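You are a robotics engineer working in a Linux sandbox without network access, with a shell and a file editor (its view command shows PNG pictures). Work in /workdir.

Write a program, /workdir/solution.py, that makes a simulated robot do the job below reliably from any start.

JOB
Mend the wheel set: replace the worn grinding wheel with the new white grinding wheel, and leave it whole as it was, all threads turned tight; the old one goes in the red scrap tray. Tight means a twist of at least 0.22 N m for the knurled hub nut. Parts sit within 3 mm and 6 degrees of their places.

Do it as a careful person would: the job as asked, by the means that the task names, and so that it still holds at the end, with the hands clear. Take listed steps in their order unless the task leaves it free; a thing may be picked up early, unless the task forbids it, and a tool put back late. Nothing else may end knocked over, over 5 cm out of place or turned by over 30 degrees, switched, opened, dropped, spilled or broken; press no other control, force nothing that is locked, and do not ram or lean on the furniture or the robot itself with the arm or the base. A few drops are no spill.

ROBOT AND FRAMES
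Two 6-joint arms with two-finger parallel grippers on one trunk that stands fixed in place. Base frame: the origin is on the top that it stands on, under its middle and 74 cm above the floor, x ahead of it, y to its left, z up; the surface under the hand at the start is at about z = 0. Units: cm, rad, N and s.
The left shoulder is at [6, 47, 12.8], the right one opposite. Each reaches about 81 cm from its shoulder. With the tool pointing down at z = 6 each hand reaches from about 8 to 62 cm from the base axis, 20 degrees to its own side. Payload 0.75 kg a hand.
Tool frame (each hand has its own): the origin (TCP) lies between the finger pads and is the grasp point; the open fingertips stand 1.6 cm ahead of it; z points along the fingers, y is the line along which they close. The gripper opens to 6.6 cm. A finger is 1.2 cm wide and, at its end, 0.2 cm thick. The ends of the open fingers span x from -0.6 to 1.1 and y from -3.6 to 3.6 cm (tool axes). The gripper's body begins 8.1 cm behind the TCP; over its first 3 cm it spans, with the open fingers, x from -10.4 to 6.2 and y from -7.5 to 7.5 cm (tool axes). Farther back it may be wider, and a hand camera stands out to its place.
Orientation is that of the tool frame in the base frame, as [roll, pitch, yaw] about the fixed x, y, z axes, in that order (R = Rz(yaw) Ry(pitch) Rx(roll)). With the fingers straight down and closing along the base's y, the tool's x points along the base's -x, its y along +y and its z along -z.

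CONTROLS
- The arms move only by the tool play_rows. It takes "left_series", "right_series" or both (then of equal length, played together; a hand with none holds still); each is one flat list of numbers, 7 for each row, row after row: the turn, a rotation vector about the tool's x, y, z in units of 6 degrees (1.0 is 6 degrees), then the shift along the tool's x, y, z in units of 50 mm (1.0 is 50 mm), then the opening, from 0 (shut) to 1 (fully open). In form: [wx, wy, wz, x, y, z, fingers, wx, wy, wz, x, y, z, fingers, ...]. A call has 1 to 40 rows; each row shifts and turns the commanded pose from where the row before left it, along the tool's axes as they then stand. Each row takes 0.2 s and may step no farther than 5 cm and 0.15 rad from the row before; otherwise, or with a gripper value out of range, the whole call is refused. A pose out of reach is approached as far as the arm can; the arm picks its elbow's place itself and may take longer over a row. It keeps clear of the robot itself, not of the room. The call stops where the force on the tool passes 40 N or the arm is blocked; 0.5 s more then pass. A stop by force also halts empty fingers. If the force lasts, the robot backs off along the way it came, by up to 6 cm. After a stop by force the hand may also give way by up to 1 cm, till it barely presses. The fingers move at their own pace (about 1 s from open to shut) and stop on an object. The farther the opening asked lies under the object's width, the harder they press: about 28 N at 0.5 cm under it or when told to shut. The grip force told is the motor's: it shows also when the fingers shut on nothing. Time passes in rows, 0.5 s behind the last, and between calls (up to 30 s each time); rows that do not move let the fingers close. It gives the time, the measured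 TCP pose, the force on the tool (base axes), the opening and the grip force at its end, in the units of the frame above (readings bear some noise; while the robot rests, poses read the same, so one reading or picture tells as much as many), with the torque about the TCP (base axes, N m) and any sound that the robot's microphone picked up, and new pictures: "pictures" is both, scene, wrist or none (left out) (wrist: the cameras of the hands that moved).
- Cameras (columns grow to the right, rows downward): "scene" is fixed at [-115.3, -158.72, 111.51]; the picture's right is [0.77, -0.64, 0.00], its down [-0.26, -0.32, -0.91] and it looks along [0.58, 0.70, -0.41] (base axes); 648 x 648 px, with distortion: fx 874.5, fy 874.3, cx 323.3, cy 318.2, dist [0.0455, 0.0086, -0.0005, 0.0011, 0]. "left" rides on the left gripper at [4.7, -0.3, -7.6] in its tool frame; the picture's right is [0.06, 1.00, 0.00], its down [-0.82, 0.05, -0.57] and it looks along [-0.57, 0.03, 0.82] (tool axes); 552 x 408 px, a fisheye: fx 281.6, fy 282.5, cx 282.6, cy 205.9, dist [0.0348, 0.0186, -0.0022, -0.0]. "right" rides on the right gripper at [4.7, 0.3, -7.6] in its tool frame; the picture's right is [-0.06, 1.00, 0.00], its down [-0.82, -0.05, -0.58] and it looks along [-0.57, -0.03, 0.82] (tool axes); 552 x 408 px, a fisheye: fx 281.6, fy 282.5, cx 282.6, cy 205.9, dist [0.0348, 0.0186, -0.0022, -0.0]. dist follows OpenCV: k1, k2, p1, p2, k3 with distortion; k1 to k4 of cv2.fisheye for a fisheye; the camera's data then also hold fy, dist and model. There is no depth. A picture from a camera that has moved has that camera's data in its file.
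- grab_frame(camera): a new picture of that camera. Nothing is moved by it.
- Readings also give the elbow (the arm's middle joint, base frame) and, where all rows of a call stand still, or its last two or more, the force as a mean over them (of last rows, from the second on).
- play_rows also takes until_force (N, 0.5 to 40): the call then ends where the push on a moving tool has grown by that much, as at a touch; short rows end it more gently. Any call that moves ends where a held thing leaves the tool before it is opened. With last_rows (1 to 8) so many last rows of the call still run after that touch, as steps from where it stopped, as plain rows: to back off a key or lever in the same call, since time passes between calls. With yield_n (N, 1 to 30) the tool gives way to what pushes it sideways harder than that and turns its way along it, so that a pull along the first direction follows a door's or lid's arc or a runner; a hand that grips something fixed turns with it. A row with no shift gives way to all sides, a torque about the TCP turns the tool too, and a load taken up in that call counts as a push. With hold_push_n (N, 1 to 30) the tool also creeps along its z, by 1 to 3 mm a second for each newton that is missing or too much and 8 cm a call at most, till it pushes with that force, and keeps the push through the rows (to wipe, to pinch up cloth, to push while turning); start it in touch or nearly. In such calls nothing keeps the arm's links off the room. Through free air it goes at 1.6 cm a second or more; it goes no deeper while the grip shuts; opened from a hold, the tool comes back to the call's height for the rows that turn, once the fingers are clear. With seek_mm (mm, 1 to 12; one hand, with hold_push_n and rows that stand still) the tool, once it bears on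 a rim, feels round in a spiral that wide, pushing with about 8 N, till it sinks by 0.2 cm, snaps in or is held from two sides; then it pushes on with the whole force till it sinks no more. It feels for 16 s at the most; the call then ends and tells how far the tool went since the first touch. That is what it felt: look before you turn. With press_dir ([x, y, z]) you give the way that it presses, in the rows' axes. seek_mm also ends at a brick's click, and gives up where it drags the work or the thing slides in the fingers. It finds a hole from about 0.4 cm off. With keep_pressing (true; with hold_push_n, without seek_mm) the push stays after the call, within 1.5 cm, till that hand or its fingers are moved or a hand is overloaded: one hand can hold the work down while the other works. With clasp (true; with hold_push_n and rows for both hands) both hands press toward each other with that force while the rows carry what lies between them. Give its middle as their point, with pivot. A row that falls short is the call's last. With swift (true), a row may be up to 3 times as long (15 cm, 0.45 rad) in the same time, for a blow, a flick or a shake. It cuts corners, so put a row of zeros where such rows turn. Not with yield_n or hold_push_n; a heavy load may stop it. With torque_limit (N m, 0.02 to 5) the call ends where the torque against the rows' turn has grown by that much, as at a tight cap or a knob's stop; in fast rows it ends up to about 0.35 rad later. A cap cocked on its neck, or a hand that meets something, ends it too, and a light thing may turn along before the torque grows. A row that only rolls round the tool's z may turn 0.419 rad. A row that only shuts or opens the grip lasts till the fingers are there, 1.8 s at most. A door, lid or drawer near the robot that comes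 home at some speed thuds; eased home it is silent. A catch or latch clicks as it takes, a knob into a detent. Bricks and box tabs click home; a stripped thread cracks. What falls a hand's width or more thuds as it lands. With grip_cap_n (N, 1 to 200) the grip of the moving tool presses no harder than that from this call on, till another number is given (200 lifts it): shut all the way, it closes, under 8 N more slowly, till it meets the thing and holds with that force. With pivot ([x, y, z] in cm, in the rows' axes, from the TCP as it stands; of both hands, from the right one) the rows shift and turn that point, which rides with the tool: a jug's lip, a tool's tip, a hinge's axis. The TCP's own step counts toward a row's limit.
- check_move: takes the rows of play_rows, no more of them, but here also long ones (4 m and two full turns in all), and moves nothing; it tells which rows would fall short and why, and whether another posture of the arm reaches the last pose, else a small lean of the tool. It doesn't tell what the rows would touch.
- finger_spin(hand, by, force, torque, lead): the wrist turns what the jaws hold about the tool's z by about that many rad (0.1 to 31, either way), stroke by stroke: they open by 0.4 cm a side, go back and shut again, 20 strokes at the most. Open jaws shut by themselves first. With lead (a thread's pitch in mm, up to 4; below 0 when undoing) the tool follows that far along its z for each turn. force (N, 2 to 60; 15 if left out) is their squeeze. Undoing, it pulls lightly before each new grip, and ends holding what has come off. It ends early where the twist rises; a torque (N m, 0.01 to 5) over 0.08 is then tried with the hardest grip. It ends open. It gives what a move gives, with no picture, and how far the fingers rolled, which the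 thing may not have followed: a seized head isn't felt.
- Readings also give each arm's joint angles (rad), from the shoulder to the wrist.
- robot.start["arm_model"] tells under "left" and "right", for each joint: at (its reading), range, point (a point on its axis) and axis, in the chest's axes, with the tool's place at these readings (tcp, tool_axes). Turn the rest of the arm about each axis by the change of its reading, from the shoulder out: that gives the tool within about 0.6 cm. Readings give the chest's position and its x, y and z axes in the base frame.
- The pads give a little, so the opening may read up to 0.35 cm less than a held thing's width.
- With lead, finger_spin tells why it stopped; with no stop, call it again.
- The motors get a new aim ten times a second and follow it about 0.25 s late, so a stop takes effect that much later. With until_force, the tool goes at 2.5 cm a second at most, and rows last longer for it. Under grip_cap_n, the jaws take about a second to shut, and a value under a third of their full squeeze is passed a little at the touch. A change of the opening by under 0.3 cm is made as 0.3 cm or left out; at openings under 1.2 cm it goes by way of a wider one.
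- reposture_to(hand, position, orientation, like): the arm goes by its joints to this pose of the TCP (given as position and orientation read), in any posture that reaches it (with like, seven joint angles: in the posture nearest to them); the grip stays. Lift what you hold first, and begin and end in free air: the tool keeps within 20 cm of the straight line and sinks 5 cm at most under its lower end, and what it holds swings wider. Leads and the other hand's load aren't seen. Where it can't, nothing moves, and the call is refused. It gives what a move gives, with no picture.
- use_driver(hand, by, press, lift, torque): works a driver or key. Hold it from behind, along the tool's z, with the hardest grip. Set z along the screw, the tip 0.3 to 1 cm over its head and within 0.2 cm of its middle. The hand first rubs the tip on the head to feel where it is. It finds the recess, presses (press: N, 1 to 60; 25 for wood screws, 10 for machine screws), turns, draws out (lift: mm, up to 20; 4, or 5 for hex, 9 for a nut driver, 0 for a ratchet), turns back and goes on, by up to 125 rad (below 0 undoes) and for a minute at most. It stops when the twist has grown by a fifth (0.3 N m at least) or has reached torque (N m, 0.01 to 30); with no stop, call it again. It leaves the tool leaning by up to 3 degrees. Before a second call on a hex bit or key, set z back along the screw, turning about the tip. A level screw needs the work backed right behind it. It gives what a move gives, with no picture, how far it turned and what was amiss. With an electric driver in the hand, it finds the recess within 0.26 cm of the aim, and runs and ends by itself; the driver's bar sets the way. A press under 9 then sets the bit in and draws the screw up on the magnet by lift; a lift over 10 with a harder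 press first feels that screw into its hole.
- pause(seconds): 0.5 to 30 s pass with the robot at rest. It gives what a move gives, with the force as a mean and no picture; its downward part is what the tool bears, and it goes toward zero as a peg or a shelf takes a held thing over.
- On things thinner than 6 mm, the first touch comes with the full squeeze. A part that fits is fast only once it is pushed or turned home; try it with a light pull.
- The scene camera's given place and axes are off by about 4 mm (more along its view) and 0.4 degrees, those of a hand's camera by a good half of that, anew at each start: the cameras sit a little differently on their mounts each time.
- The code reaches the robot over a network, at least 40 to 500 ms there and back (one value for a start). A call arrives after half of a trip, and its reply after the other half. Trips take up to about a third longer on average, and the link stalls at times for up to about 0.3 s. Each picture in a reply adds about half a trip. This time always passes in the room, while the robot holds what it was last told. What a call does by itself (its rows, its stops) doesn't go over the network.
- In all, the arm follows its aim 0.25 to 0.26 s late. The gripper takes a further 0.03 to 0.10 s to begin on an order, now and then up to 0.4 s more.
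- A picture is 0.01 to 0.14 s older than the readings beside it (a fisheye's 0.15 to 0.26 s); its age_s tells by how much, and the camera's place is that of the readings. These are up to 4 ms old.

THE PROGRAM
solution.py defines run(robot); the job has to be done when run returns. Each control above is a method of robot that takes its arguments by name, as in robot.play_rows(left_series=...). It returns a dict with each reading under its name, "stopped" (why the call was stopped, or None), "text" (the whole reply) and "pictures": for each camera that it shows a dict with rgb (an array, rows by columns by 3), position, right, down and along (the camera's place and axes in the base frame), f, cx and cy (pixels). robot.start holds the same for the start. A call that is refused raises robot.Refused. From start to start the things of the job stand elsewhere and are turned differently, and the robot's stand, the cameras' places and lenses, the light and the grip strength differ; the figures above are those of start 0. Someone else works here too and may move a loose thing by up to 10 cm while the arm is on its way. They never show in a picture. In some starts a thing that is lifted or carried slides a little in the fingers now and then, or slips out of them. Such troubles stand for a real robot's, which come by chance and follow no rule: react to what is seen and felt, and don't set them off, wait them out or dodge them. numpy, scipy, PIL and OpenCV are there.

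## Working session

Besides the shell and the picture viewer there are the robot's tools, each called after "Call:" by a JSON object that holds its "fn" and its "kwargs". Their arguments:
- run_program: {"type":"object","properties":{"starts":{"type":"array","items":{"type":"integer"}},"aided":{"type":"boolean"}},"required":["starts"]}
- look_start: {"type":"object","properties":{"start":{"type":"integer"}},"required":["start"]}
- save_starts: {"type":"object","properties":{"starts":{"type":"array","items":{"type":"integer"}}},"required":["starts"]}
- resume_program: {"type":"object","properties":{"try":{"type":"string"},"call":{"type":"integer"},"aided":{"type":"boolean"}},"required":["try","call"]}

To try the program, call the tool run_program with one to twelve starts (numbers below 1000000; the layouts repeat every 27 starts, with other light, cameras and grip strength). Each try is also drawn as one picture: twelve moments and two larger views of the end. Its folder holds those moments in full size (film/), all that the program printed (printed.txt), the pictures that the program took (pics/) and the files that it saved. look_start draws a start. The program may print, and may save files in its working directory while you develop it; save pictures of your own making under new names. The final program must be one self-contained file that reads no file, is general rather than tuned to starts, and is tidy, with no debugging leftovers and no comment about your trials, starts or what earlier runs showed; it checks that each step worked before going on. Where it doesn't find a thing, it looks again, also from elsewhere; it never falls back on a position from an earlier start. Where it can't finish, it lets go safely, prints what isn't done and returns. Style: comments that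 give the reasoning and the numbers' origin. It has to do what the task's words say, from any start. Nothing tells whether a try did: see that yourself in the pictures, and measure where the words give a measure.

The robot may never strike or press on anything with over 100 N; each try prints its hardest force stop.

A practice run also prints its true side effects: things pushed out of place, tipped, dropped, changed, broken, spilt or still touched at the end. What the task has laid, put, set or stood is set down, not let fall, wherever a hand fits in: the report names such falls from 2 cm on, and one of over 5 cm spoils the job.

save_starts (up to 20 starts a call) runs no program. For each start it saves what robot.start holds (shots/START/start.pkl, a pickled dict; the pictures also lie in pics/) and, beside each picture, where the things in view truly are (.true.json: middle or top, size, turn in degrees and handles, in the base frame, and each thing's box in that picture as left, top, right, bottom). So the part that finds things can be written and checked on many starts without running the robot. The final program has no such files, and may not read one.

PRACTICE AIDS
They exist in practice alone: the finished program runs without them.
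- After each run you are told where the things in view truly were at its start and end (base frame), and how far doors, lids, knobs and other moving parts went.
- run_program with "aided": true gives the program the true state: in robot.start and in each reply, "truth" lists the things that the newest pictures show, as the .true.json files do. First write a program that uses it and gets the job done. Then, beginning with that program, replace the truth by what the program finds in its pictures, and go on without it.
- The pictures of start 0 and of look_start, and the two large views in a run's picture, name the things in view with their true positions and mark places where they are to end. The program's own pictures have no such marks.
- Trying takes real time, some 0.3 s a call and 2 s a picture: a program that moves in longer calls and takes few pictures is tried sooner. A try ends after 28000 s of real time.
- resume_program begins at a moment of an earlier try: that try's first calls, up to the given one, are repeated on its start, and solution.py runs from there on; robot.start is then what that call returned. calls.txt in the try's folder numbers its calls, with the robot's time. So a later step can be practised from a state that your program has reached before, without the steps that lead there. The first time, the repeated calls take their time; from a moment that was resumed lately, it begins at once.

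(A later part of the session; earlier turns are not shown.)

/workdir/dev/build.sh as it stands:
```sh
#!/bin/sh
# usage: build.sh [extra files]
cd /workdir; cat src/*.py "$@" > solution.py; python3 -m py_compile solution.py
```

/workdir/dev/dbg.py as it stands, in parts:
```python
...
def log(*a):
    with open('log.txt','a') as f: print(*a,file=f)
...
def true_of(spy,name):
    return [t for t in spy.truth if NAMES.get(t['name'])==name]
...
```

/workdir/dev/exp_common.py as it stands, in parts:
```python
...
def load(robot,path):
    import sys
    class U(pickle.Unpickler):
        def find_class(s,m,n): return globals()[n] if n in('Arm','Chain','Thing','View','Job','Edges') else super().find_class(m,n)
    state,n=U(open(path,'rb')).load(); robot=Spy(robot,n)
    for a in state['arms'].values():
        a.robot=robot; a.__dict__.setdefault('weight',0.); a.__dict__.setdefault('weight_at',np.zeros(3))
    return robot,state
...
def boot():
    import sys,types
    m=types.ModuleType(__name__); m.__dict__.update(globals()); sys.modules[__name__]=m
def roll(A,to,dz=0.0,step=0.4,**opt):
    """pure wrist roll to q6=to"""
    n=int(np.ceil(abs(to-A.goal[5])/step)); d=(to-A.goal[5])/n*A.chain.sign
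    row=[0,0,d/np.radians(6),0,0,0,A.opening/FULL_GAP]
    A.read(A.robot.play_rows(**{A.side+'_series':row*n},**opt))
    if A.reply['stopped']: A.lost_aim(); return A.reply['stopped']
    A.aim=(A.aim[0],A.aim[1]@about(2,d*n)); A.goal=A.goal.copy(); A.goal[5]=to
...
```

Call:
{"fn": "resume_program", "kwargs": {"try": "020_start2", "call": 412, "aided": true}}

```text
start 2: the program ran to its end; ended at 910 s after 222 calls; force stops 0; side effects: wh nut is still touched; picture: runs/021_start2/film.png
truly, at the start (base frame, cm): white grinding wheel middle [4.1, 20.4, 4.1], turned -30.0 degrees; green wheel spacer middle [18.0, 7.5, 9.5], turned -90.0 degrees; pink grinding wheel middle [18.0, 7.5, 11.4], turned -90.0 degrees; steel flange middle [18.0, 7.5, 12.8], turned -90.0 degrees; brass thrust collar middle [18.0, 7.5, 14.4], turned -90.0 degrees; knurled hub nut middle [18.0, 7.5, 16.2], turned -90.0 degrees; worn grinding wheel middle [18.0, 7.5, 7.6], turned -90.0 degrees; scrap top [16.5, -24.3, 0.4], turned -109.0 degrees; wheel rest middle [33.0, 23.5, 2.3], turned -90.0 degrees; red scrap tray middle [16.5, -24.3, 1.5], turned -109.0 degrees; leaflet middle [56.8, -1.5, 13.3], turned -91.0 degrees; wheel rest middle [19.0, 38.5, 2.3], turned -90.0 degrees; wheel rest middle [4.1, 20.4, 2.3], turned -55.0 degrees
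truly, at the end (base frame, cm): white grinding wheel middle [18.0, 7.5, 7.6], turned 22.0 degrees; green wheel spacer middle [18.0, 7.5, 9.5], turned -90.0 degrees; pink grinding wheel middle [18.0, 7.5, 11.4], turned -93.0 degrees; steel flange middle [18.0, 7.5, 12.8], turned -90.0 degrees; brass thrust collar middle [18.0, 7.5, 14.4], turned -90.0 degrees; knurled hub nut middle [18.0, 7.5, 16.2], turned 157.0 degrees; worn grinding wheel middle [16.8, -25.0, 1.1], turned -76.0 degrees; scrap top [16.5, -24.3, 0.4], turned -109.0 degrees; wheel rest middle [4.1, 20.4, 2.3], turned -55.0 degrees; wheel rest middle [33.0, 23.5, 2.3], turned -90.0 degrees; red scrap tray middle [16.5, -24.3, 1.5], turned -109.0 degrees; wheel rest middle [19.0, 38.5, 2.3], turned -90.0 degrees; leaflet middle [56.8, -1.5, 13.3], turned -91.0 degrees
```

```bash
cd /workdir; cut -c1-170 runs/021_start2/log.txt | grep -v "^left\|^chest\|^truth\|^time\|^right"
```

```text
shut spacer #421 left p [43.05  5.18  2.59] err [-0.05 -0.02 -0.01] rot [0.13 0.31 0.19] gap 5.74 F [-4.3  3.2  0.4] M [-0.11, -0.19, -0.02]
   clearance 1.78
off [0.2 0.1 0. ]
    truth [('spacer', [18.3, 7.6, 19.0], 1, -90.0)]
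down 16 #430 left p [18.26  7.71 18.63] err [0.06 0.11 0.03] rot [-0.02 -0.18 -0.14] gap 5.74 F [ 3.7 -7.3  2.1] M [0.18, 0.07, 0.01]
    truth [('spacer', [18.3, 7.7, 17.4], 1, -90.0)]
down 14.2 #432 left p [18.03  7.57 17.04] err [-0.17 -0.03  0.24] rot [-0.12  0.03 -0.29] gap 5.74 F [ 1.1 -3.6  3.7] M [0.27, -0.01, -0.02]
    truth [('spacer', [18.0, 7.5, 15.7], 0, -90.0)]
down 8.2 #434 left p [18.04  7.55 10.88] err [-0.16 -0.05  0.08] rot [-0.09 -0.13 -0.07] gap 5.74 F [-0.4 -2.1  2.8] M [0.21, 0.11, -0.01]
    truth [('spacer', [18.0, 7.5, 9.6], 0, -90.0)]
    truth [('spacer', [18.0, 7.5, 9.5], 0, -90.0)]
   clearance 0.83
in #446 left p [34.4  29.4   6.11] err [ 0.1  -0.07  0.02] rot [-0.04 -0.05 -0.05] gap 6.6 F [ 8.   1.6 -7.1] M [-0.12, 0.08, -0.15]
    truth [('pink wheel', [33.3, 23.8, 4.1], 0, -94.0)]
shut #449 left p [34.38 29.38  6.15] err [ 0.08 -0.09  0.06] rot [-0.15  0.   -0.04] gap 1.29 F [-3.5 -0.6 -0.2] M [0.2, -0.05, 0.05]
    truth [('pink wheel', [33.2, 23.5, 4.7], 13, -94.0)]
up #451 left p [34.3  29.38  9.41] err [ 0.   -0.09  0.02] rot [-0.27  0.38  0.07] gap 1.29 F [  1.9  -1.2 -12.2] M [0.48, -0.16, 0.19]
    truth [('pink wheel', [33.2, 23.5, 7.9], 14, -94.0)]
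   clearance 5.31
off [ 0.1  0.4 -0. ]
    truth [('pink wheel', [18.0, 7.4, 18.6], 1, -94.0)]
down 16 tilt -1.71 #466 left p [19.17 13.6  16.02] err [ 0.06 -0.01  0.07] rot [-0.2   0.08 -0.12] gap 1.29 F [ 1.5 -1.2  0.2] M [0.59, -0.14, 0.04]
    truth [('pink wheel', [17.9, 7.5, 16.2], 1, -94.0)]
down 14 tilt -1.66 #468 left p [19.17 13.64 14.07] err [0.06 0.03 0.11] rot [-0.16  0.03 -0.09] gap 1.29 F [ 1.1 -3.   0.5] M [0.57, -0.08, 0.04]
    truth [('pink wheel', [18.0, 7.5, 14.2], 1, -94.0)]
down 12 tilt -1.44 #470 left p [19.16 13.63 12.02] err [0.06 0.02 0.06] rot [0.09 0.15 0.05] gap 1.29 F [0.1 0.3 0.7] M [0.54, -0.07, 0.06]
    truth [('pink wheel', [18.0, 7.5, 12.2], 1, -94.0)]
down 11.5 tilt -1.81 #472 left p [19.19 13.61 11.64] err [0.08 0.   0.18] rot [-0.3   0.1   0.12] gap 1.29 F [-4.3 -4.6  3.9] M [0.42, -0.04, 0.11]
    truth [('pink wheel', [18.0, 7.5, 11.8], 2, -94.0)]
    truth [('pink wheel', [18.0, 7.5, 11.4], 0, -93.0)]
    truth [('pink wheel', [18.0, 7.5, 11.4], 0, -93.0)]
out #478 left p [19.85 17.96 11.48] err [-0.04 -0.09  0.03] rot [ 0.12 -0.23 -0.38] gap 2.64 F [ 5.2 -3.3 -7.3] M [0.27, 0.0, 0.1]
    truth [('pink wheel', [18.0, 7.5, 11.4], 0, -93.0)]
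saved pink call 480
shut flange #488 left p [42.1  13.99  1.83] err [-0.   -0.01 -0.07] rot [0.06 0.34 0.23] gap 5.78 F [-0.5  1.4 -0.2] M [0.03, -0.02, -0.02]
   clearance 1.64
off [-0.1  0.1  0. ]
    truth [('flange', [17.9, 7.6, 18.6], 0, -91.0)]
down 16 #500 left p [17.76  7.68 18.03] err [-0.14  0.08  0.13] rot [-0.28  0.07 -0.01] gap 5.78 F [ 2.1 -4.2  1.7] M [0.18, 0.1, 0.0]
    truth [('flange', [17.8, 7.6, 17.1], 1, -91.0)]
down 14.2 #502 left p [17.87  7.56 16.37] err [-0.03 -0.04  0.27] rot [-0.19 -0.06 -0.02] gap 5.78 F [ 1.1 -2.7  5. ] M [0.22, 0.05, 0.01]
    truth [('flange', [17.9, 7.5, 15.4], 1, -91.0)]
down 12.0 #504 left p [17.96  7.58 14.19] err [ 0.06 -0.02  0.29] rot [-0.27 -0.18  0.2 ] gap 5.78 F [ 3.4 -3.9  2.3] M [0.17, 0.05, -0.01]
    truth [('flange', [18.0, 7.5, 13.2], 1, -90.0)]
    truth [('flange', [18.0, 7.5, 12.8], 0, -90.0)]
shut collar #519 left p [34.38  0.09  1.9 ] err [ 0.18  0.09 -0.  ] rot [ 0.04 -0.02  0.1 ] gap 4.42 F [  5.7 -10.1   2.1] M [0.21, 0.23, -0.03]
   clearance 1.64
off [0.2  0.25 0.  ]
    truth [('collar', [18.0, 7.6, 18.5], 0, -90.0)]
down 16 #528 left p [18.23  7.79 17.99] err [0.03 0.04 0.09] rot [-0.11 -0.07  0.  ] gap 4.42 F [ 1.4 -3.3  1. ] M [0.0, -0.04, 0.01]
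    truth [('collar', [18.1, 7.7, 16.9], 0, -90.0)]
down 14.2 #530 left p [18.17  7.62 16.43] err [-0.03 -0.13  0.33] rot [-0.47  0.15  0.08] gap 4.42 F [-1.2 -3.   6.6] M [0.15, 0.1, -0.02]
    truth [('collar', [18.0, 7.6, 15.3], 1, -90.0)]
down 13.6 #532 left p [18.13  7.58 15.76] err [-0.07 -0.17  0.26] rot [-0.46  0.16  0.01] gap 4.42 F [ 0.3 -3.8  3.7] M [0.15, 0.09, -0.03]
    truth [('collar', [18.0, 7.5, 14.7], 1, -90.0)]
    truth [('collar', [18.0, 7.5, 14.4], 0, -90.0)]
saved collar call 536
shut nut #543 left p [35.12  9.1   1.69] err [ 0.02 -0.   -0.21] rot [ 0.14 -0.03 -0.06] gap 4.95 F [ 4.2 -5.2  0.6] M [0.18, 0.07, -0.01]
   clearance 1.64
off [ 0.  -0.1  0. ]
    truth [('nut', [18.1, 7.5, 18.8], 0, 22.0)]
down 16.2 #558 left p [18.02  7.37 18.25] err [ 0.02 -0.03  0.15] rot [-0.36  0.06  0.16] gap 4.95 F [ 1.1 -2.3  1.9] M [0.19, 0.02, 0.01]
    truth [('nut', [18.1, 7.3, 17.6], 0, 22.0)]
down 15.7 #560 left p [18.02  7.36 18.09] err [ 0.02 -0.04  0.49] rot [-0.32  0.06  0.17] gap 4.95 F [ 0.5  0.1 10.8] M [0.13, 0.01, 0.04]
    truth [('nut', [18.1, 7.3, 17.4], 0, 22.0)]
saved nut call 563
push #565 left p [17.99  7.49 18.1 ] err [-0.01  0.09  0.05] rot [0.07 0.07 0.15] gap 4.95 F [-0.9  3.1 -6.9] M [-0.18, 0.02, 0.01]
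rolled #566 left p [18.08  7.42 18.27] err [0.08 0.02 0.22] rot [-0.1  -0.2   0.78] gap 4.95 F [-0.7  3.6 -6.5] M [-0.11, -0.09, -0.02]
    truth [('nut', [18.0, 7.4, 17.7], 0, 148.0)]
[ 1.28  0.2   1.46 -0.03  1.5  -2.84] rip_width: 6.6
push #575 left p [18.01  7.45 18.62] err [ 0.01 -0.05  0.27] rot [ 0.1   0.11 -0.06] gap 4.88 F [ 2.4 -5.4 11.5] M [0.26, 0.34, -0.02]
rolled #576 left p [18.07  7.47 18.5 ] err [ 0.07 -0.03  0.15] rot [-0.12 -0.19  0.8 ] gap 4.88 F [ 0.  -1.6  3. ] M [0.3, -0.22, 0.06]
    truth [('nut', [18.0, 7.5, 16.6], 0, -178.0)]
[ 1.28  0.2   1.46 -0.03  1.5  -2.84] rip_width: 6.6
push #583 left p [18.01  7.46 17.36] err [ 0.01 -0.04  0.11] rot [ 0.04 -0.09 -0.06] gap 4.95 F [ 3.4 -8.2 11.6] M [0.28, 0.34, -0.02]
rolled #584 left p [18.07  7.48 17.24] err [ 0.07 -0.02 -0.01] rot [ 0.05 -0.24  0.89] gap 4.95 F [-0.5  2.  -0.4] M [0.31, -0.23, 0.04]
    truth [('nut', [18.0, 7.5, 16.5], 0, -144.0)]
[ 1.28  0.21  1.49 -0.03  1.47 -2.83] rip_width: 6.6
push #593 left p [18.03  7.5  17.34] err [0.03 0.   0.19] rot [-0.45 -0.13  0.1 ] gap 4.88 F [ 3.1 -8.2 12.9] M [0.3, 0.27, 0.03]
rolled #594 left p [18.07  7.53 17.19] err [0.07 0.03 0.04] rot [-0.43 -0.23  1.42] gap 4.88 F [ 1.5 -0.3  1.5] M [-0.13, 0.38, 0.08]
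    truth [('nut', [18.0, 7.5, 16.4], 0, -110.0)]
[ 1.28  0.2   1.5  -0.03  1.45 -2.83] rip_width: 6.6
push #604 left p [18.03  7.55 17.36] err [0.03 0.05 0.31] rot [-0.09 -0.12 -0.26] gap 4.95 F [ 2.1 -7.2 13.8] M [0.3, 0.09, -0.03]
rolled #605 left p [18.02  7.55 17.23] err [0.02 0.05 0.18] rot [-0.37 -0.13  1.01] gap 4.95 F [ 2.4 -6.3 10.4] M [0.06, 0.28, 0.07]
    truth [('nut', [18.0, 7.5, 16.2], 0, -75.0)]
[ 1.28  0.2   1.5  -0.03  1.46 -2.83] rip_width: 6.6
push #616 left p [18.02  7.66 17.16] err [0.02 0.16 0.31] rot [-0.19 -0.04  0.27] gap 4.88 F [ 2.7 -5.  13.4] M [0.33, 0.35, 0.11]
   #617 play_rows stopped in row 9 (left hand): the torque grew by the amount asked; the commanded pose is now the measured one []
rolled #617 left p [17.84  7.78 17.06] err [0. 0. 0.] rot [0. 0. 0.] gap 4.88 F [-2.9  7.6 -0.4] M [0.22, 0.16, -0.21]
    truth [('nut', [18.0, 7.5, 16.2], 0, 163.0)]
[ 1.28  0.2   1.51 -0.02  1.46  0.34] elbow: [4.1, -48.81, 43.29]
stopped in row 9 (left hand): the torque grew by the amount asked; the commanded pose is now the measured one
saved snug call 618
tighten #619 left p [17.84  7.76 17.06] err [ 0.   -0.01  0.  ] rot [-0.    0.    2.35] gap 4.88 F [-2.7  5.5 -0.5] M [0.05, -0.06, -0.01]
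  lag -0.04099782693149712
    truth [('nut', [18.0, 7.5, 16.2], 0, 163.0)]
tighten #621 left p [17.84  7.76 17.06] err [ 0.   -0.02  0.  ] rot [0.   0.   3.38] gap 4.88 F [-3.8  6.4 -0.1] M [0.16, -0.19, 0.27]
  lag -0.05901408836377431
    truth [('nut', [18.0, 7.5, 16.2], 0, 163.0)]
tighten #623 left p [17.84  7.77 17.05] err [ 0. -0. -0.] rot [0.04 0.03 3.53] gap 4.88 F [-3.   5.7  0.5] M [0.22, -0.2, 0.24]
  lag -0.06136280014337325
    truth [('nut', [18.0, 7.5, 16.2], 0, 162.0)]
tighten #625 left p [17.85  7.77 17.06] err [ 0.01 -0.    0.  ] rot [-0.05  0.06  3.61] gap 4.88 F [-3.   5.5  1.6] M [0.24, -0.18, 0.3]
  lag -0.06203286518901452
    truth [('nut', [18.0, 7.5, 16.2], 0, 161.0)]
tighten #627 left p [17.85  7.78 17.04] err [ 0.01  0.   -0.01] rot [0.04 0.11 3.55] gap 4.88 F [-2.2  4.8  1.4] M [0.24, -0.15, 0.3]
  lag -0.060703255479909096
    truth [('nut', [18.0, 7.5, 16.2], 0, 160.0)]
tighten #629 left p [17.86  7.77 17.05] err [ 0.02 -0.   -0.01] rot [-0.05  0.14  3.67] gap 4.88 F [-3.   4.4  0.8] M [0.28, -0.15, 0.34]
  lag -0.06193291452413058
    truth [('nut', [18.0, 7.5, 16.2], 0, 159.0)]
tighten #631 left p [17.87  7.77 17.05] err [ 0.03 -0.   -0.  ] rot [-0.06  0.1   3.51] gap 4.88 F [-3.   7.8  0.4] M [0.19, -0.06, 0.35]
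  lag -0.05923341701985732
    truth [('nut', [18.0, 7.5, 16.2], 0, 158.0)]
tighten #633 left p [17.87  7.78 17.04] err [ 0.03  0.   -0.01] rot [0.02 0.09 3.84] gap 4.88 F [-2.8  5.   0. ] M [0.37, -0.14, 0.37]
  lag -0.06545935317036553
    truth [('nut', [18.0, 7.5, 16.2], 0, 157.0)]
```

```bash
cd /workdir; cat > dev/exp10.py <<'E'
def run(robot):
    boot(); robot,state=load(robot,'/workdir/runs/021_start2/snug.pkl'); A=state['arms']['left']; S=state['S']
    def step(d):
        roll(A,A.goal[5]+d); robot.grab_frame(camera='left'); log('q6 %.1f'%np.degrees(A.q[5]),'lag %.3f'%(A.goal[5]-A.q[5]),'M',A.reply['left_moment'][2],'gap',A.gap,[(t['yaw'],t['centre'][2]) for n in('nut','collar','pink wheel') for t in true_of(robot,n)])
    for k in range(7): step(-.05)
    log('back')
    for k in range(9): step(.05)
    log('on')
    for k in range(22):
        step(-.08)
        if abs(A.reply['left_moment'][2])>1.3: break
E
dev/build.sh dev/dbg.py dev/exp_common.py dev/exp10.py
```

```text
(no output)
```

Call:
{"fn": "resume_program", "kwargs": {"try": "021_start2", "call": 618, "aided": true}}

```text
start 2: the program ran to its end; ended at 957 s after 76 calls; force stops 0; side effects: wh nut is still touched; picture: runs/022_start2/film.png
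truly, at the start (base frame, cm): white grinding wheel middle [4.1, 20.4, 4.1], turned -30.0 degrees; green wheel spacer middle [18.0, 7.5, 9.5], turned -90.0 degrees; pink grinding wheel middle [18.0, 7.5, 11.4], turned -90.0 degrees; steel flange middle [18.0, 7.5, 12.8], turned -90.0 degrees; brass thrust collar middle [18.0, 7.5, 14.4], turned -90.0 degrees; knurled hub nut middle [18.0, 7.5, 16.2], turned -90.0 degrees; worn grinding wheel middle [18.0, 7.5, 7.6], turned -90.0 degrees; scrap top [16.5, -24.3, 0.4], turned -109.0 degrees; wheel rest middle [33.0, 23.5, 2.3], turned -90.0 degrees; red scrap tray middle [16.5, -24.3, 1.5], turned -109.0 degrees; leaflet middle [56.8, -1.5, 13.3], turned -91.0 degrees; wheel rest middle [19.0, 38.5, 2.3], turned -90.0 degrees; wheel rest middle [4.1, 20.4, 2.3], turned -55.0 degrees
truly, at the end (base frame, cm): white grinding wheel middle [18.0, 7.5, 7.6], turned 22.0 degrees; green wheel spacer middle [18.0, 7.5, 9.5], turned -90.0 degrees; pink grinding wheel middle [18.0, 7.5, 11.4], turned -93.0 degrees; steel flange middle [18.0, 7.5, 12.8], turned -90.0 degrees; brass thrust collar middle [18.0, 7.5, 14.4], turned -90.0 degrees; knurled hub nut middle [18.0, 7.5, 16.2], turned 146.0 degrees; worn grinding wheel middle [16.8, -25.0, 1.1], turned -76.0 degrees; scrap top [16.5, -24.3, 0.4], turned -109.0 degrees; wheel rest middle [4.1, 20.4, 2.3], turned -55.0 degrees; wheel rest middle [33.0, 23.5, 2.3], turned -90.0 degrees; red scrap tray middle [16.5, -24.3, 1.5], turned -109.0 degrees; wheel rest middle [19.0, 38.5, 2.3], turned -90.0 degrees; leaflet middle [56.8, -1.5, 13.3], turned -91.0 degrees
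```

```bash
cd /workdir; cut -c1-170 runs/022_start2/log.txt
```

```text
q6 19.9 lag -0.060 M 0.32 gap 4.88 [(163.0, 16.2), (-90.0, 14.4), (-93.0, 11.4)]
q6 17.1 lag -0.060 M 0.32 gap 4.88 [(160.0, 16.2), (-90.0, 14.4), (-93.0, 11.4)]
q6 14.5 lag -0.065 M 0.36 gap 4.88 [(157.0, 16.2), (-90.0, 14.4), (-93.0, 11.4)]
q6 11.5 lag -0.063 M 0.4 gap 4.88 [(155.0, 16.2), (-90.0, 14.4), (-93.0, 11.4)]
q6 9.1 lag -0.071 M 0.44 gap 4.88 [(153.0, 16.2), (-90.0, 14.4), (-93.0, 11.4)]
q6 6.1 lag -0.068 M 0.44 gap 4.88 [(150.0, 16.2), (-90.0, 14.4), (-93.0, 11.4)]
q6 3.4 lag -0.072 M 0.45 gap 4.88 [(147.0, 16.2), (-90.0, 14.4), (-93.0, 11.4)]
back
q6 3.4 lag -0.021 M -0.23 gap 4.88 [(147.0, 16.2), (-90.0, 14.4), (-93.0, 11.4)]
q6 5.3 lag -0.005 M -0.4 gap 4.88 [(148.0, 16.2), (-90.0, 14.4), (-93.0, 11.4)]
q6 8.5 lag -0.011 M -0.44 gap 4.88 [(150.0, 16.2), (-90.0, 14.4), (-93.0, 11.4)]
q6 10.9 lag -0.001 M -0.42 gap 4.88 [(153.0, 16.2), (-90.0, 14.4), (-93.0, 11.4)]
q6 14.1 lag -0.009 M -0.35 gap 4.88 [(156.0, 16.2), (-90.0, 14.4), (-93.0, 11.4)]
q6 17.3 lag -0.015 M -0.31 gap 4.88 [(159.0, 16.2), (-90.0, 14.4), (-93.0, 11.4)]
q6 20.3 lag -0.016 M -0.3 gap 4.88 [(162.0, 16.2), (-90.0, 14.4), (-93.0, 11.4)]
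q6 23.4 lag -0.020 M -0.26 gap 4.88 [(165.0, 16.2), (-90.0, 14.4), (-93.0, 11.4)]
q6 26.4 lag -0.022 M -0.17 gap 4.88 [(168.0, 16.2), (-90.0, 14.4), (-93.0, 11.4)]
on
q6 24.0 lag -0.060 M 0.21 gap 4.88 [(165.0, 16.2), (-90.0, 14.4), (-93.0, 11.4)]
q6 19.8 lag -0.068 M 0.29 gap 4.88 [(161.0, 16.2), (-90.0, 14.4), (-93.0, 11.4)]
q6 15.0 lag -0.064 M 0.39 gap 4.88 [(157.0, 16.2), (-90.0, 14.4), (-93.0, 11.4)]
q6 11.0 lag -0.073 M 0.46 gap 4.88 [(153.0, 16.2), (-90.0, 14.4), (-93.0, 11.4)]
q6 6.5 lag -0.076 M 0.47 gap 4.88 [(149.0, 16.2), (-90.0, 14.4), (-93.0, 11.4)]
q6 2.4 lag -0.084 M 0.63 gap 4.88 [(146.0, 16.2), (-90.0, 14.4), (-93.0, 11.4)]
q6 -1.9 lag -0.089 M 0.66 gap 4.92 [(146.0, 16.2), (-90.0, 14.4), (-93.0, 11.4)]
q6 -6.2 lag -0.094 M 0.75 gap 4.95 [(146.0, 16.2), (-90.0, 14.4), (-93.0, 11.4)]
q6 -11.1 lag -0.088 M 0.71 gap 4.88 [(146.0, 16.2), (-90.0, 14.4), (-93.0, 11.4)]
q6 -17.0 lag -0.065 M 0.22 gap 4.88 [(146.0, 16.2), (-90.0, 14.4), (-93.0, 11.4)]
q6 -20.9 lag -0.078 M 0.51 gap 4.88 [(146.0, 16.2), (-90.0, 14.4), (-93.0, 11.4)]
q6 -24.7 lag -0.090 M 0.67 gap 4.92 [(146.0, 16.2), (-90.0, 14.4), (-93.0, 11.4)]
q6 -29.6 lag -0.086 M 0.67 gap 4.95 [(146.0, 16.2), (-90.0, 14.4), (-93.0, 11.4)]
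q6 -33.9 lag -0.090 M 0.68 gap 4.88 [(146.0, 16.2), (-90.0, 14.4), (-93.0, 11.4)]
q6 -40.0 lag -0.064 M 0.23 gap 4.88 [(146.0, 16.2), (-90.0, 14.4), (-93.0, 11.4)]
q6 -43.7 lag -0.080 M 0.53 gap 4.88 [(146.0, 16.2), (-90.0, 14.4), (-93.0, 11.4)]
q6 -47.9 lag -0.086 M 0.66 gap 4.92 [(146.0, 16.2), (-90.0, 14.4), (-93.0, 11.4)]
q6 -52.8 lag -0.081 M 0.38 gap 4.95 [(146.0, 16.2), (-90.0, 14.4), (-93.0, 11.4)]
q6 -57.9 lag -0.072 M 0.44 gap 4.85 [(146.0, 16.2), (-90.0, 14.4), (-93.0, 11.4)]
q6 -61.2 lag -0.095 M 0.73 gap 4.85 [(146.0, 16.2), (-90.0, 14.4), (-93.0, 11.4)]
q6 -67.0 lag -0.073 M 0.51 gap 4.75 [(146.0, 16.2), (-90.0, 14.4), (-93.0, 11.4)]
q6 -72.4 lag -0.058 M 0.19 gap 4.62 [(146.0, 16.2), (-90.0, 14.4), (-93.0, 11.4)]
```

```bash
cd /workdir; ls; ls dev src runs; wc -l src/*.py dev/*.py
```

```text
__pycache__
dev
pics
runs
shots
solution.py
src
start0
dev:
anal.py
anal2.py
base0.py
base1.py
build.sh
cam0.py
coll0.py
dbg.py
dims.py
exp1.py
exp10.py
exp2.py
exp3.py
exp4.py
exp5.py
exp6.py
exp7.py
exp8.py
exp9.py
exp_common.py
feas.py
fitlog.py
kin.py
layouts.py
mont.py
servo.py
servo2.py
vis1.py

runs:
002_start1
004_start0
005_start4
006_start4
006_start9
007_start3
008_start3
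009_start2
010_start2
011_start2
012_start2
013_start2
013_start7
014_start2
014_start7
015_start2
016_start2
017_start2
018_start2
019_start2
020_start2
021_start2
022_start2

src:
10_geometry.py
20_things.py
30_vision.py
40_arm.py
50_room.py
  190 src/10_geometry.py
  126 src/20_things.py
  237 src/30_vision.py
  141 src/40_arm.py
   39 src/50_room.py
   33 dev/anal.py
   36 dev/anal2.py
   28 dev/base0.py
   56 dev/base1.py
   12 dev/cam0.py
   32 dev/coll0.py
   31 dev/dbg.py
   20 dev/dims.py
   26 dev/exp1.py
   11 dev/exp10.py
   17 dev/exp2.py
   32 dev/exp3.py
   23 dev/exp4.py
   10 dev/exp5.py
   24 dev/exp6.py
   32 dev/exp7.py
   16 dev/exp8.py
   43 dev/exp9.py
   66 dev/exp_common.py
   42 dev/feas.py
   13 dev/fitlog.py
   18 dev/kin.py
   11 dev/layouts.py
   11 dev/mont.py
   22 dev/servo.py
   23 dev/servo2.py
  133 dev/vis1.py
 1554 total
```

```bash
cd /workdir; cat src/10_geometry.py src/20_things.py
```

```text
import numpy as np
import cv2
from scipy.spatial.transform import Rotation

UP = np.array([0.0, 0.0, 1.0])


class Trouble(Exception):
    """A step could not be done, also at a second attempt."""


# ---------------------------------------------------------------- geometry

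def about(axis, angle):
    """Rotation matrices about a coordinate axis (0, 1, 2), for one angle or an array of them."""
    return Rotation.from_rotvec(np.multiply.outer(angle, np.eye(3)[axis])).as_matrix()


def from_rotvec(vector):
    return Rotation.from_rotvec(vector).as_matrix()


def to_rotvec(matrix):
    return Rotation.from_matrix(matrix).as_rotvec()


def unit(v):
    return v / (np.linalg.norm(v, axis=-1, keepdims=True) + 1e-12)


def wrap(angle):
    return (angle + np.pi) % (2 * np.pi) - np.pi


def heading(angle):
    return np.array([np.cos(angle), np.sin(angle), 0.0])


def axes(z, x):
    """The frame with this z axis whose x axis is as near to `x` as can be."""
    z = unit(np.asarray(z, float))
    x = unit(x - z * np.dot(x, z))
    return np.column_stack([x, np.cross(z, x), z])


def between(poses, step=1.5, turn=0.08):
    """Poses (position, rotation) along straight lines through the given ones, as two arrays."""
    ps, Rs = [poses[0][0]], [poses[0][1]]
    for (p0, R0), (p1, R1) in zip(poses, poses[1:]):
        w = to_rotvec(R0.T @ R1)
        n = max(1, int(np.ceil(max(np.linalg.norm(p1 - p0) / step, np.linalg.norm(w) / turn))))
        for t in np.arange(1, n + 1) / n:
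            ps.append(p0 + t * (p1 - p0))
            Rs.append(R0 @ from_rotvec(t * w))
    return np.array(ps), np.array(Rs)


# ---------------------------------------------------------------- kinematics

# Link vectors in cm with all joints at zero, worked out from robot.start["arm_model"].
UPPER_ARM, FOREARM, HAND = np.array([5.95, 0.0, 30.0]), 30.0, 19.98

# What the readings of an arm get wrong, with the spread expected of each figure: the zeros of
# the six joints (the wrist's make up the stated 2 to 6 degrees), the base's place and lean,
# and the hand camera's place and turn on its mount (stated as about 2 mm and 0.2 degrees).
ERROR_SPREAD = np.r_[np.radians([0.8, 0.8, 0.8, 3, 3, 3]), [0.5] * 3, np.radians([0.6] * 2),
                     [0.25] * 3, np.radians([0.25] * 3)]


class Chain:
    """Kinematics of one arm. With `error` at zero it is the model that the readings follow."""

    def __init__(self, side, start):
        model = start["arm_model"][side]
        self.sign = np.sign(model["axis"][0][2])
        self.shoulder = np.add(model["point"][1], start["chest position"])
        self.limits = np.delete(model["range"], 2, axis=0).T
        self.error = np.zeros(len(ERROR_SPREAD))

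    def base(self):
        return self.shoulder + self.error[6:9], from_rotvec(np.r_[self.error[9:11], 0.0])

    def links(self, q):
        """Orientations of the six links, then the places of shoulder, elbow, wrist and TCP."""
        q = np.asarray(q) + self.error[:6]
        shoulder, R = self.base()
        turns = []
        for j, axis in enumerate((2, 1, 1, 2, 1, 2)):
            R = R @ about(axis, q[..., j] * (self.sign if axis == 2 else 1))
            turns.append(R)
        elbow = shoulder + turns[1] @ UPPER_ARM
        wrist = elbow + FOREARM * turns[2][..., 2]
        return turns, shoulder + 0 * elbow, elbow, wrist, wrist + HAND * R[..., 2]

    def pose(self, q):
        turns, _, _, _, tcp = self.links(q)
        return tcp, turns[5]

    def jacobian(self, q):
        """Motion of the TCP (cm) and turn of the tool (rad) per radian of each joint."""
        turns, shoulder, elbow, wrist, tcp = self.links(q)
        ax = np.stack([R[..., 1] if j in (1, 2, 4) else self.sign * R[..., 2]
                       for j, R in enumerate(turns)], -2)
        at = np.stack([shoulder, shoulder, elbow, wrist, wrist, wrist], -2)
        return np.cross(ax, tcp[..., None, :] - at), ax

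    def weight_torques(self, q):
        """The torques (N m) that the arm's own weight puts on its joints."""
        turns = self.links(q)[0]
        # Mass times lever (kg m) of all that a joint carries; estimates that only have to fit the sag.
        hand = 0.08 * turns[5][:, 2]
        fore = hand + 0.45 * turns[2][:, 2]
        upper = fore + turns[1] @ [0.15, 0, 0.75]
        return (np.cross([upper, upper, fore, hand, hand, hand], -9.81 * UP) * self.jacobian(q)[1]).sum(1)

    def solve(self, p, R, bend):
        """Elbow-up joint angles for poses, the wrist bent to the side `bend` (+1 or -1).

        NaN where out of reach; the limits are left to `margin`."""
        shoulder, lean = self.base()
        R = lean.T @ R
        d = (p - shoulder) @ lean - HAND * R[..., 2]
        upper, span = np.linalg.norm(UPPER_ARM), np.linalg.norm(d, axis=-1)
        span = np.where((span < upper + FOREARM - 0.1) & (span > 5), span, np.nan)
        yaw = np.arctan2(d[..., 1], d[..., 0])
        line = np.arctan2(np.hypot(d[..., 0], d[..., 1]), d[..., 2])
        lift = (line - np.arccos((upper ** 2 + span ** 2 - FOREARM ** 2) / (2 * upper * span))
                - np.arctan2(UPPER_ARM[0], UPPER_ARM[2]))
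        fore = line + np.arccos((FOREARM ** 2 + span ** 2 - upper ** 2) / (2 * FOREARM * span))
        M = np.swapaxes(about(2, yaw) @ about(1, np.nan_to_num(fore)), -1, -2) @ R
        roll = np.arctan2(bend * M[..., 1, 2], bend * M[..., 0, 2])
        spin = np.arctan2(bend * M[..., 2, 1], -bend * M[..., 2, 0])
        pitch = bend * np.arccos(np.clip(M[..., 2, 2], -1, 1))
        q = np.stack([self.sign * yaw, lift, fore - lift, self.sign * roll, pitch, self.sign * spin], -1)
        return wrap(q - self.error[:6])

    def margin(self, q):
        """How far (rad) the joints are from their ends; below zero also where there is no solution."""
        return np.nan_to_num(np.minimum(q - self.limits[0], self.limits[1] - q), nan=-1.0).min(-1)


BODY_SPHERES = 21  # so many of the hand's spheres, the last ones, are not on the fingers


def hand_spheres(gap):
    """The hand as spheres (x, y, z, radius) in the tool frame, the fingers `gap` cm apart.

    The rail and the bracket on -x have the stated spans; the fingers' taper is as the
    other hand's camera sees it."""
    finger = [(0.25, 0.2, 1.2, 0.45), (0.2, 0.7, -0.4, 0.8), (0.9, 1.2, -2.5, 1.1), (-0.9, 1.2, -2.5, 1.1),
              (2.0, 1.6, -5.0, 1.3), (-2.0, 1.6, -5.0, 1.3), (1.2, 1.6, -7.0, 1.3), (-1.2, 1.6, -7.0, 1.3)]
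    spheres = [(x, s * (gap / 2 + y), z, r) for s in (-1, 1) for x, y, z, r in finger]
    spheres += [(x, y, z, 0.3) for x in (-2, 2) for y in (-7.2, -4.5, 4.5, 7.2) for z in (-8.4, -10.2)]
    spheres += [(4.5, 0, -9, 1.8), (0, 0, -12, 3), (0, 0, -16, 3.3), (-5, 0, -13, 2), (-8.3, 0, -13, 2.9)]
    return np.array(spheres)


def arm_spheres(chain, q, hand):
    """Centres (poses, spheres, 3) and radii of the spheres on the hand, upper arm and forearm."""
    turns, shoulder, elbow, wrist, tcp = chain.links(np.atleast_2d(q))
    on_hand = tcp[:, None] + hand[:, :3] @ np.swapaxes(turns[5], 1, 2)
    on_arm = [shoulder + length * turns[1][..., 2] for length in (6, 12, 18, 24, 30)]
    on_arm += [elbow + t * (wrist - elbow) for t in np.linspace(0, 1, 6)]
    radii = [3.5, 3, 3, 3, 3, 3.6, 3.1, 3.1, 3.1, 3.1, 3.8]
    return np.concatenate([on_hand, np.stack(on_arm, 1)], 1), np.r_[hand[:, 3], radii]


def box_distance(excess):
    """Signed distance to a box or cylinder from how far a point lies beyond each of its half sizes."""
    return np.linalg.norm(np.maximum(excess, 0), axis=-1) + np.minimum(excess.max(-1), 0)


def rod_distance(P, a, b, radius):
    v = np.subtract(b, a)
    t = np.clip((P - a) @ v / (v @ v), 0, 1)
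    return np.linalg.norm(P - a - t[..., None] * v, axis=-1) - radius


def sphere_gaps(P, radii, Q, other_radii):
    return (np.linalg.norm(P[:, :, None] - Q[:, None], axis=-1) - other_radii).min(2) - radii


def base_distance(P, shoulder):
    """Distance to an arm's base: its plate, its motor, the shoulder on that and the box behind it."""
    X = P - shoulder * [1, 1, 0]
    radial = np.hypot(X[..., 0], X[..., 1])
    return np.min([box_distance(np.stack([radial - 10.5, X[..., 2] - 1.5], -1)),
                   box_distance(np.stack([radial - 6.5, X[..., 2] - 9.0], -1)),
                   box_distance(np.stack([radial - 5.5, X[..., 2] - 16.0], -1)),
                   box_distance(np.abs(X - [-14, 0, 0]) - [6.5, 5.5, 6.0])], 0)


# ---------------------------------------------------------------- the things

# Colours (RGB) of upward faces in even light; pictures are scaled so that the bench has its one.
COLOURS = {"bench": (140, 165, 195), "pink": (230, 155, 165), "label": (45, 85, 160),
           "white": (225, 224, 216), "black": (45, 45, 47), "brass": (160, 110, 35),
           "steel": (150, 150, 150), "green": (25, 95, 50), "worn": (75, 72, 65),
           "blue": (25, 45, 100), "red": (150, 20, 25), "grey": (130, 130, 128),
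           "paper": (215, 210, 195)}


def disc(radius, foot, top, colour, bore=0.0):
    return ("disc", (radius, bore), foot, top, colour)


def block(half_x, half_y, foot, top, colour):
    return ("block", (half_x, half_y), foot, top, colour)


def wheel_shape(colour):
    """150 x 13 x 31.75 mm, as printed on the wheels' labels."""
    return [disc(7.5, 0, 1.3, colour, 1.7), disc(3.97, 1.3, 1.31, "label", 1.7)]


# Sizes in cm, each thing from the middle of its foot.
SHAPES = {
    "hub": [block(6, 6, 0, 1.05, "blue"), disc(2.4, 1.05, 5.9, "blue"), disc(2.9, 5.9, 6.9, "steel"),
            disc(1.52, 6.9, 14.9, "steel"), disc(1.3, 14.9, 16.8, "steel")],
    "worn wheel": wheel_shape("worn"), "white wheel": wheel_shape("white"),
    "pink wheel": wheel_shape("pink"),
    "spacer": [disc(2.9, 0, 2.5, "green", 1.7)], "flange": [disc(2.9, 0, 1.6, "steel", 1.7)],
    "collar": [disc(2.25, 0, 1.5, "brass", 1.7)], "nut": [disc(2.48, 0, 2.0, "black", 1.4)],
    "rest": [disc(4.5, 0, 0.63, "black"), disc(2.8, 0.63, 3.4, "white"), disc(1.2, 3.4, 4.3, "white")],
    "tray": [block(10, 11, 0, 3, "red")],
    "leaflet": [block(0.2, 21, 0, 31, "paper")],
    "mast foot": [disc(5.0, 0, 8, "grey")], "mast": [disc(3.0, 0, 52, "blue")],
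}

# Height of each part's foot on the hub: the hub's shoulder plus the parts under it.
SEATS = {"worn wheel": 6.9, "white wheel": 6.9, "spacer": 8.2, "pink wheel": 10.7, "flange": 12.0,
         "collar": 13.6, "nut": 15.15}


class Thing:
    """A thing of known shape and its pose. Only `outlined` things are matched with pictures."""

    def __init__(self, name, p, R=None, outlined=True):
        self.name, self.pieces, self.outlined = name, SHAPES[name], outlined
        self.p, self.R = np.array(p, float), np.eye(3) if R is None else R
        self.radius, self.height = self.pieces[0][1][0], self.pieces[0][3]

    def distance(self, P):
        X = (P - self.p) @ self.R
        radial = np.hypot(X[..., 0], X[..., 1])[..., None]
        found = []
        for kind, size, foot, top, _ in self.pieces:
            across = radial - size[0] if kind == "disc" else np.abs(X[..., :2]) - size
            along = np.abs(X[..., 2:] - (foot + top) / 2) - (top - foot) / 2
            found.append(box_distance(np.concatenate([across, along], -1)))
        return np.min(found, 0)

    def outline(self, eye, step):
        """Points on all edges that `eye` might see, and the edges' directions (own frame)."""
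        eye = (eye - self.p) @ self.R
        points, tangents = [], []

        def line(a, b):
            count = int(np.linalg.norm(b - a) / step)
            points.append(a + np.outer((np.arange(count) + 0.5) / max(count, 1), b - a))
            tangents.append(np.tile(unit(b - a), (count, 1)))

        def circle(radius, z):
            t = np.linspace(0, 2 * np.pi, max(12, int(2 * np.pi * radius / step)), endpoint=False)
            points.append(np.column_stack([radius * np.cos(t), radius * np.sin(t), z + 0 * t]))
            tangents.append(np.column_stack([-np.sin(t), np.cos(t), 0 * t]))

        for kind, size, foot, top, _ in self.pieces:
            for z in (top, foot) if top - foot > 0.1 else (top,):
                if kind == "block":
                    corners = np.array([(x * size[0], y * size[1], z)
                                        for x, y in ((1, 1), (1, -1), (-1, -1), (-1, 1))])
                    for i in range(4):
                        line(corners[i], corners[i - 1])
                else:
                    for radius in filter(None, size):
                        circle(radius, z)
            if kind == "disc" and np.hypot(*eye[:2]) > size[0]:
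                for side in (-1, 1):
                    t = np.arctan2(eye[1], eye[0]) + side * np.arccos(size[0] / np.hypot(*eye[:2]))
                    line(size[0] * heading(t) + foot * UP, size[0] * heading(t) + top * UP)
        return np.vstack(points), np.vstack(tangents)


def cast_rays(things, eye, rays):
    """For each ray: how far it goes, the colour it meets and a number for that face (0: bench)."""
    depth = np.where(rays[:, 2] < -1e-6, eye[2] / np.maximum(-rays[:, 2], 1e-6), 1e4)
    colour = np.tile(np.array(COLOURS["bench"], float), (len(rays), 1))
    face, number = np.zeros(len(rays), int), 0
    for thing in things:
        o, d = (eye - thing.p) @ thing.R, rays @ thing.R
        d = np.where(np.abs(d) < 1e-9, 1e-9, d)
        a, b = d[:, 0] ** 2 + d[:, 1] ** 2, d[:, :2] @ o[:2]

        def through_tube(radius):
            square = b * b - a * (o[:2] @ o[:2] - radius ** 2)
            root = np.sqrt(np.maximum(square, 0))
            return (-b - root) / a, np.where(square > 0, (root - b) / a, -1e5)

        for kind, size, foot, top, name in thing.pieces:
            number += 2
            near, far = np.sort([(foot - o[2]) / d[:, 2], (top - o[2]) / d[:, 2]], axis=0)
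            if kind == "disc":
                enter, leave = through_tube(size[0])
            else:
                walls = np.sort([(s * np.array(size) - o[:2]) / d[:, :2] for s in (-1, 1)], axis=0)
                enter, leave = walls[0].max(1), walls[1].min(1)
            t = np.maximum(near, enter)
            if kind == "disc" and size[1]:
                enter, out = through_tube(size[1])
                t = np.where((enter < t) & (t < out), out, t)
            hit = (t < np.minimum(far, leave)) & (t > 0) & (t < depth)
            upright = (t > near)[hit]
            depth[hit], face[hit] = t[hit], number + upright
            colour[hit] = np.outer(np.where(upright, 0.72, 1.0), COLOURS[name])  # sides get less light
    return depth, colour, face
```

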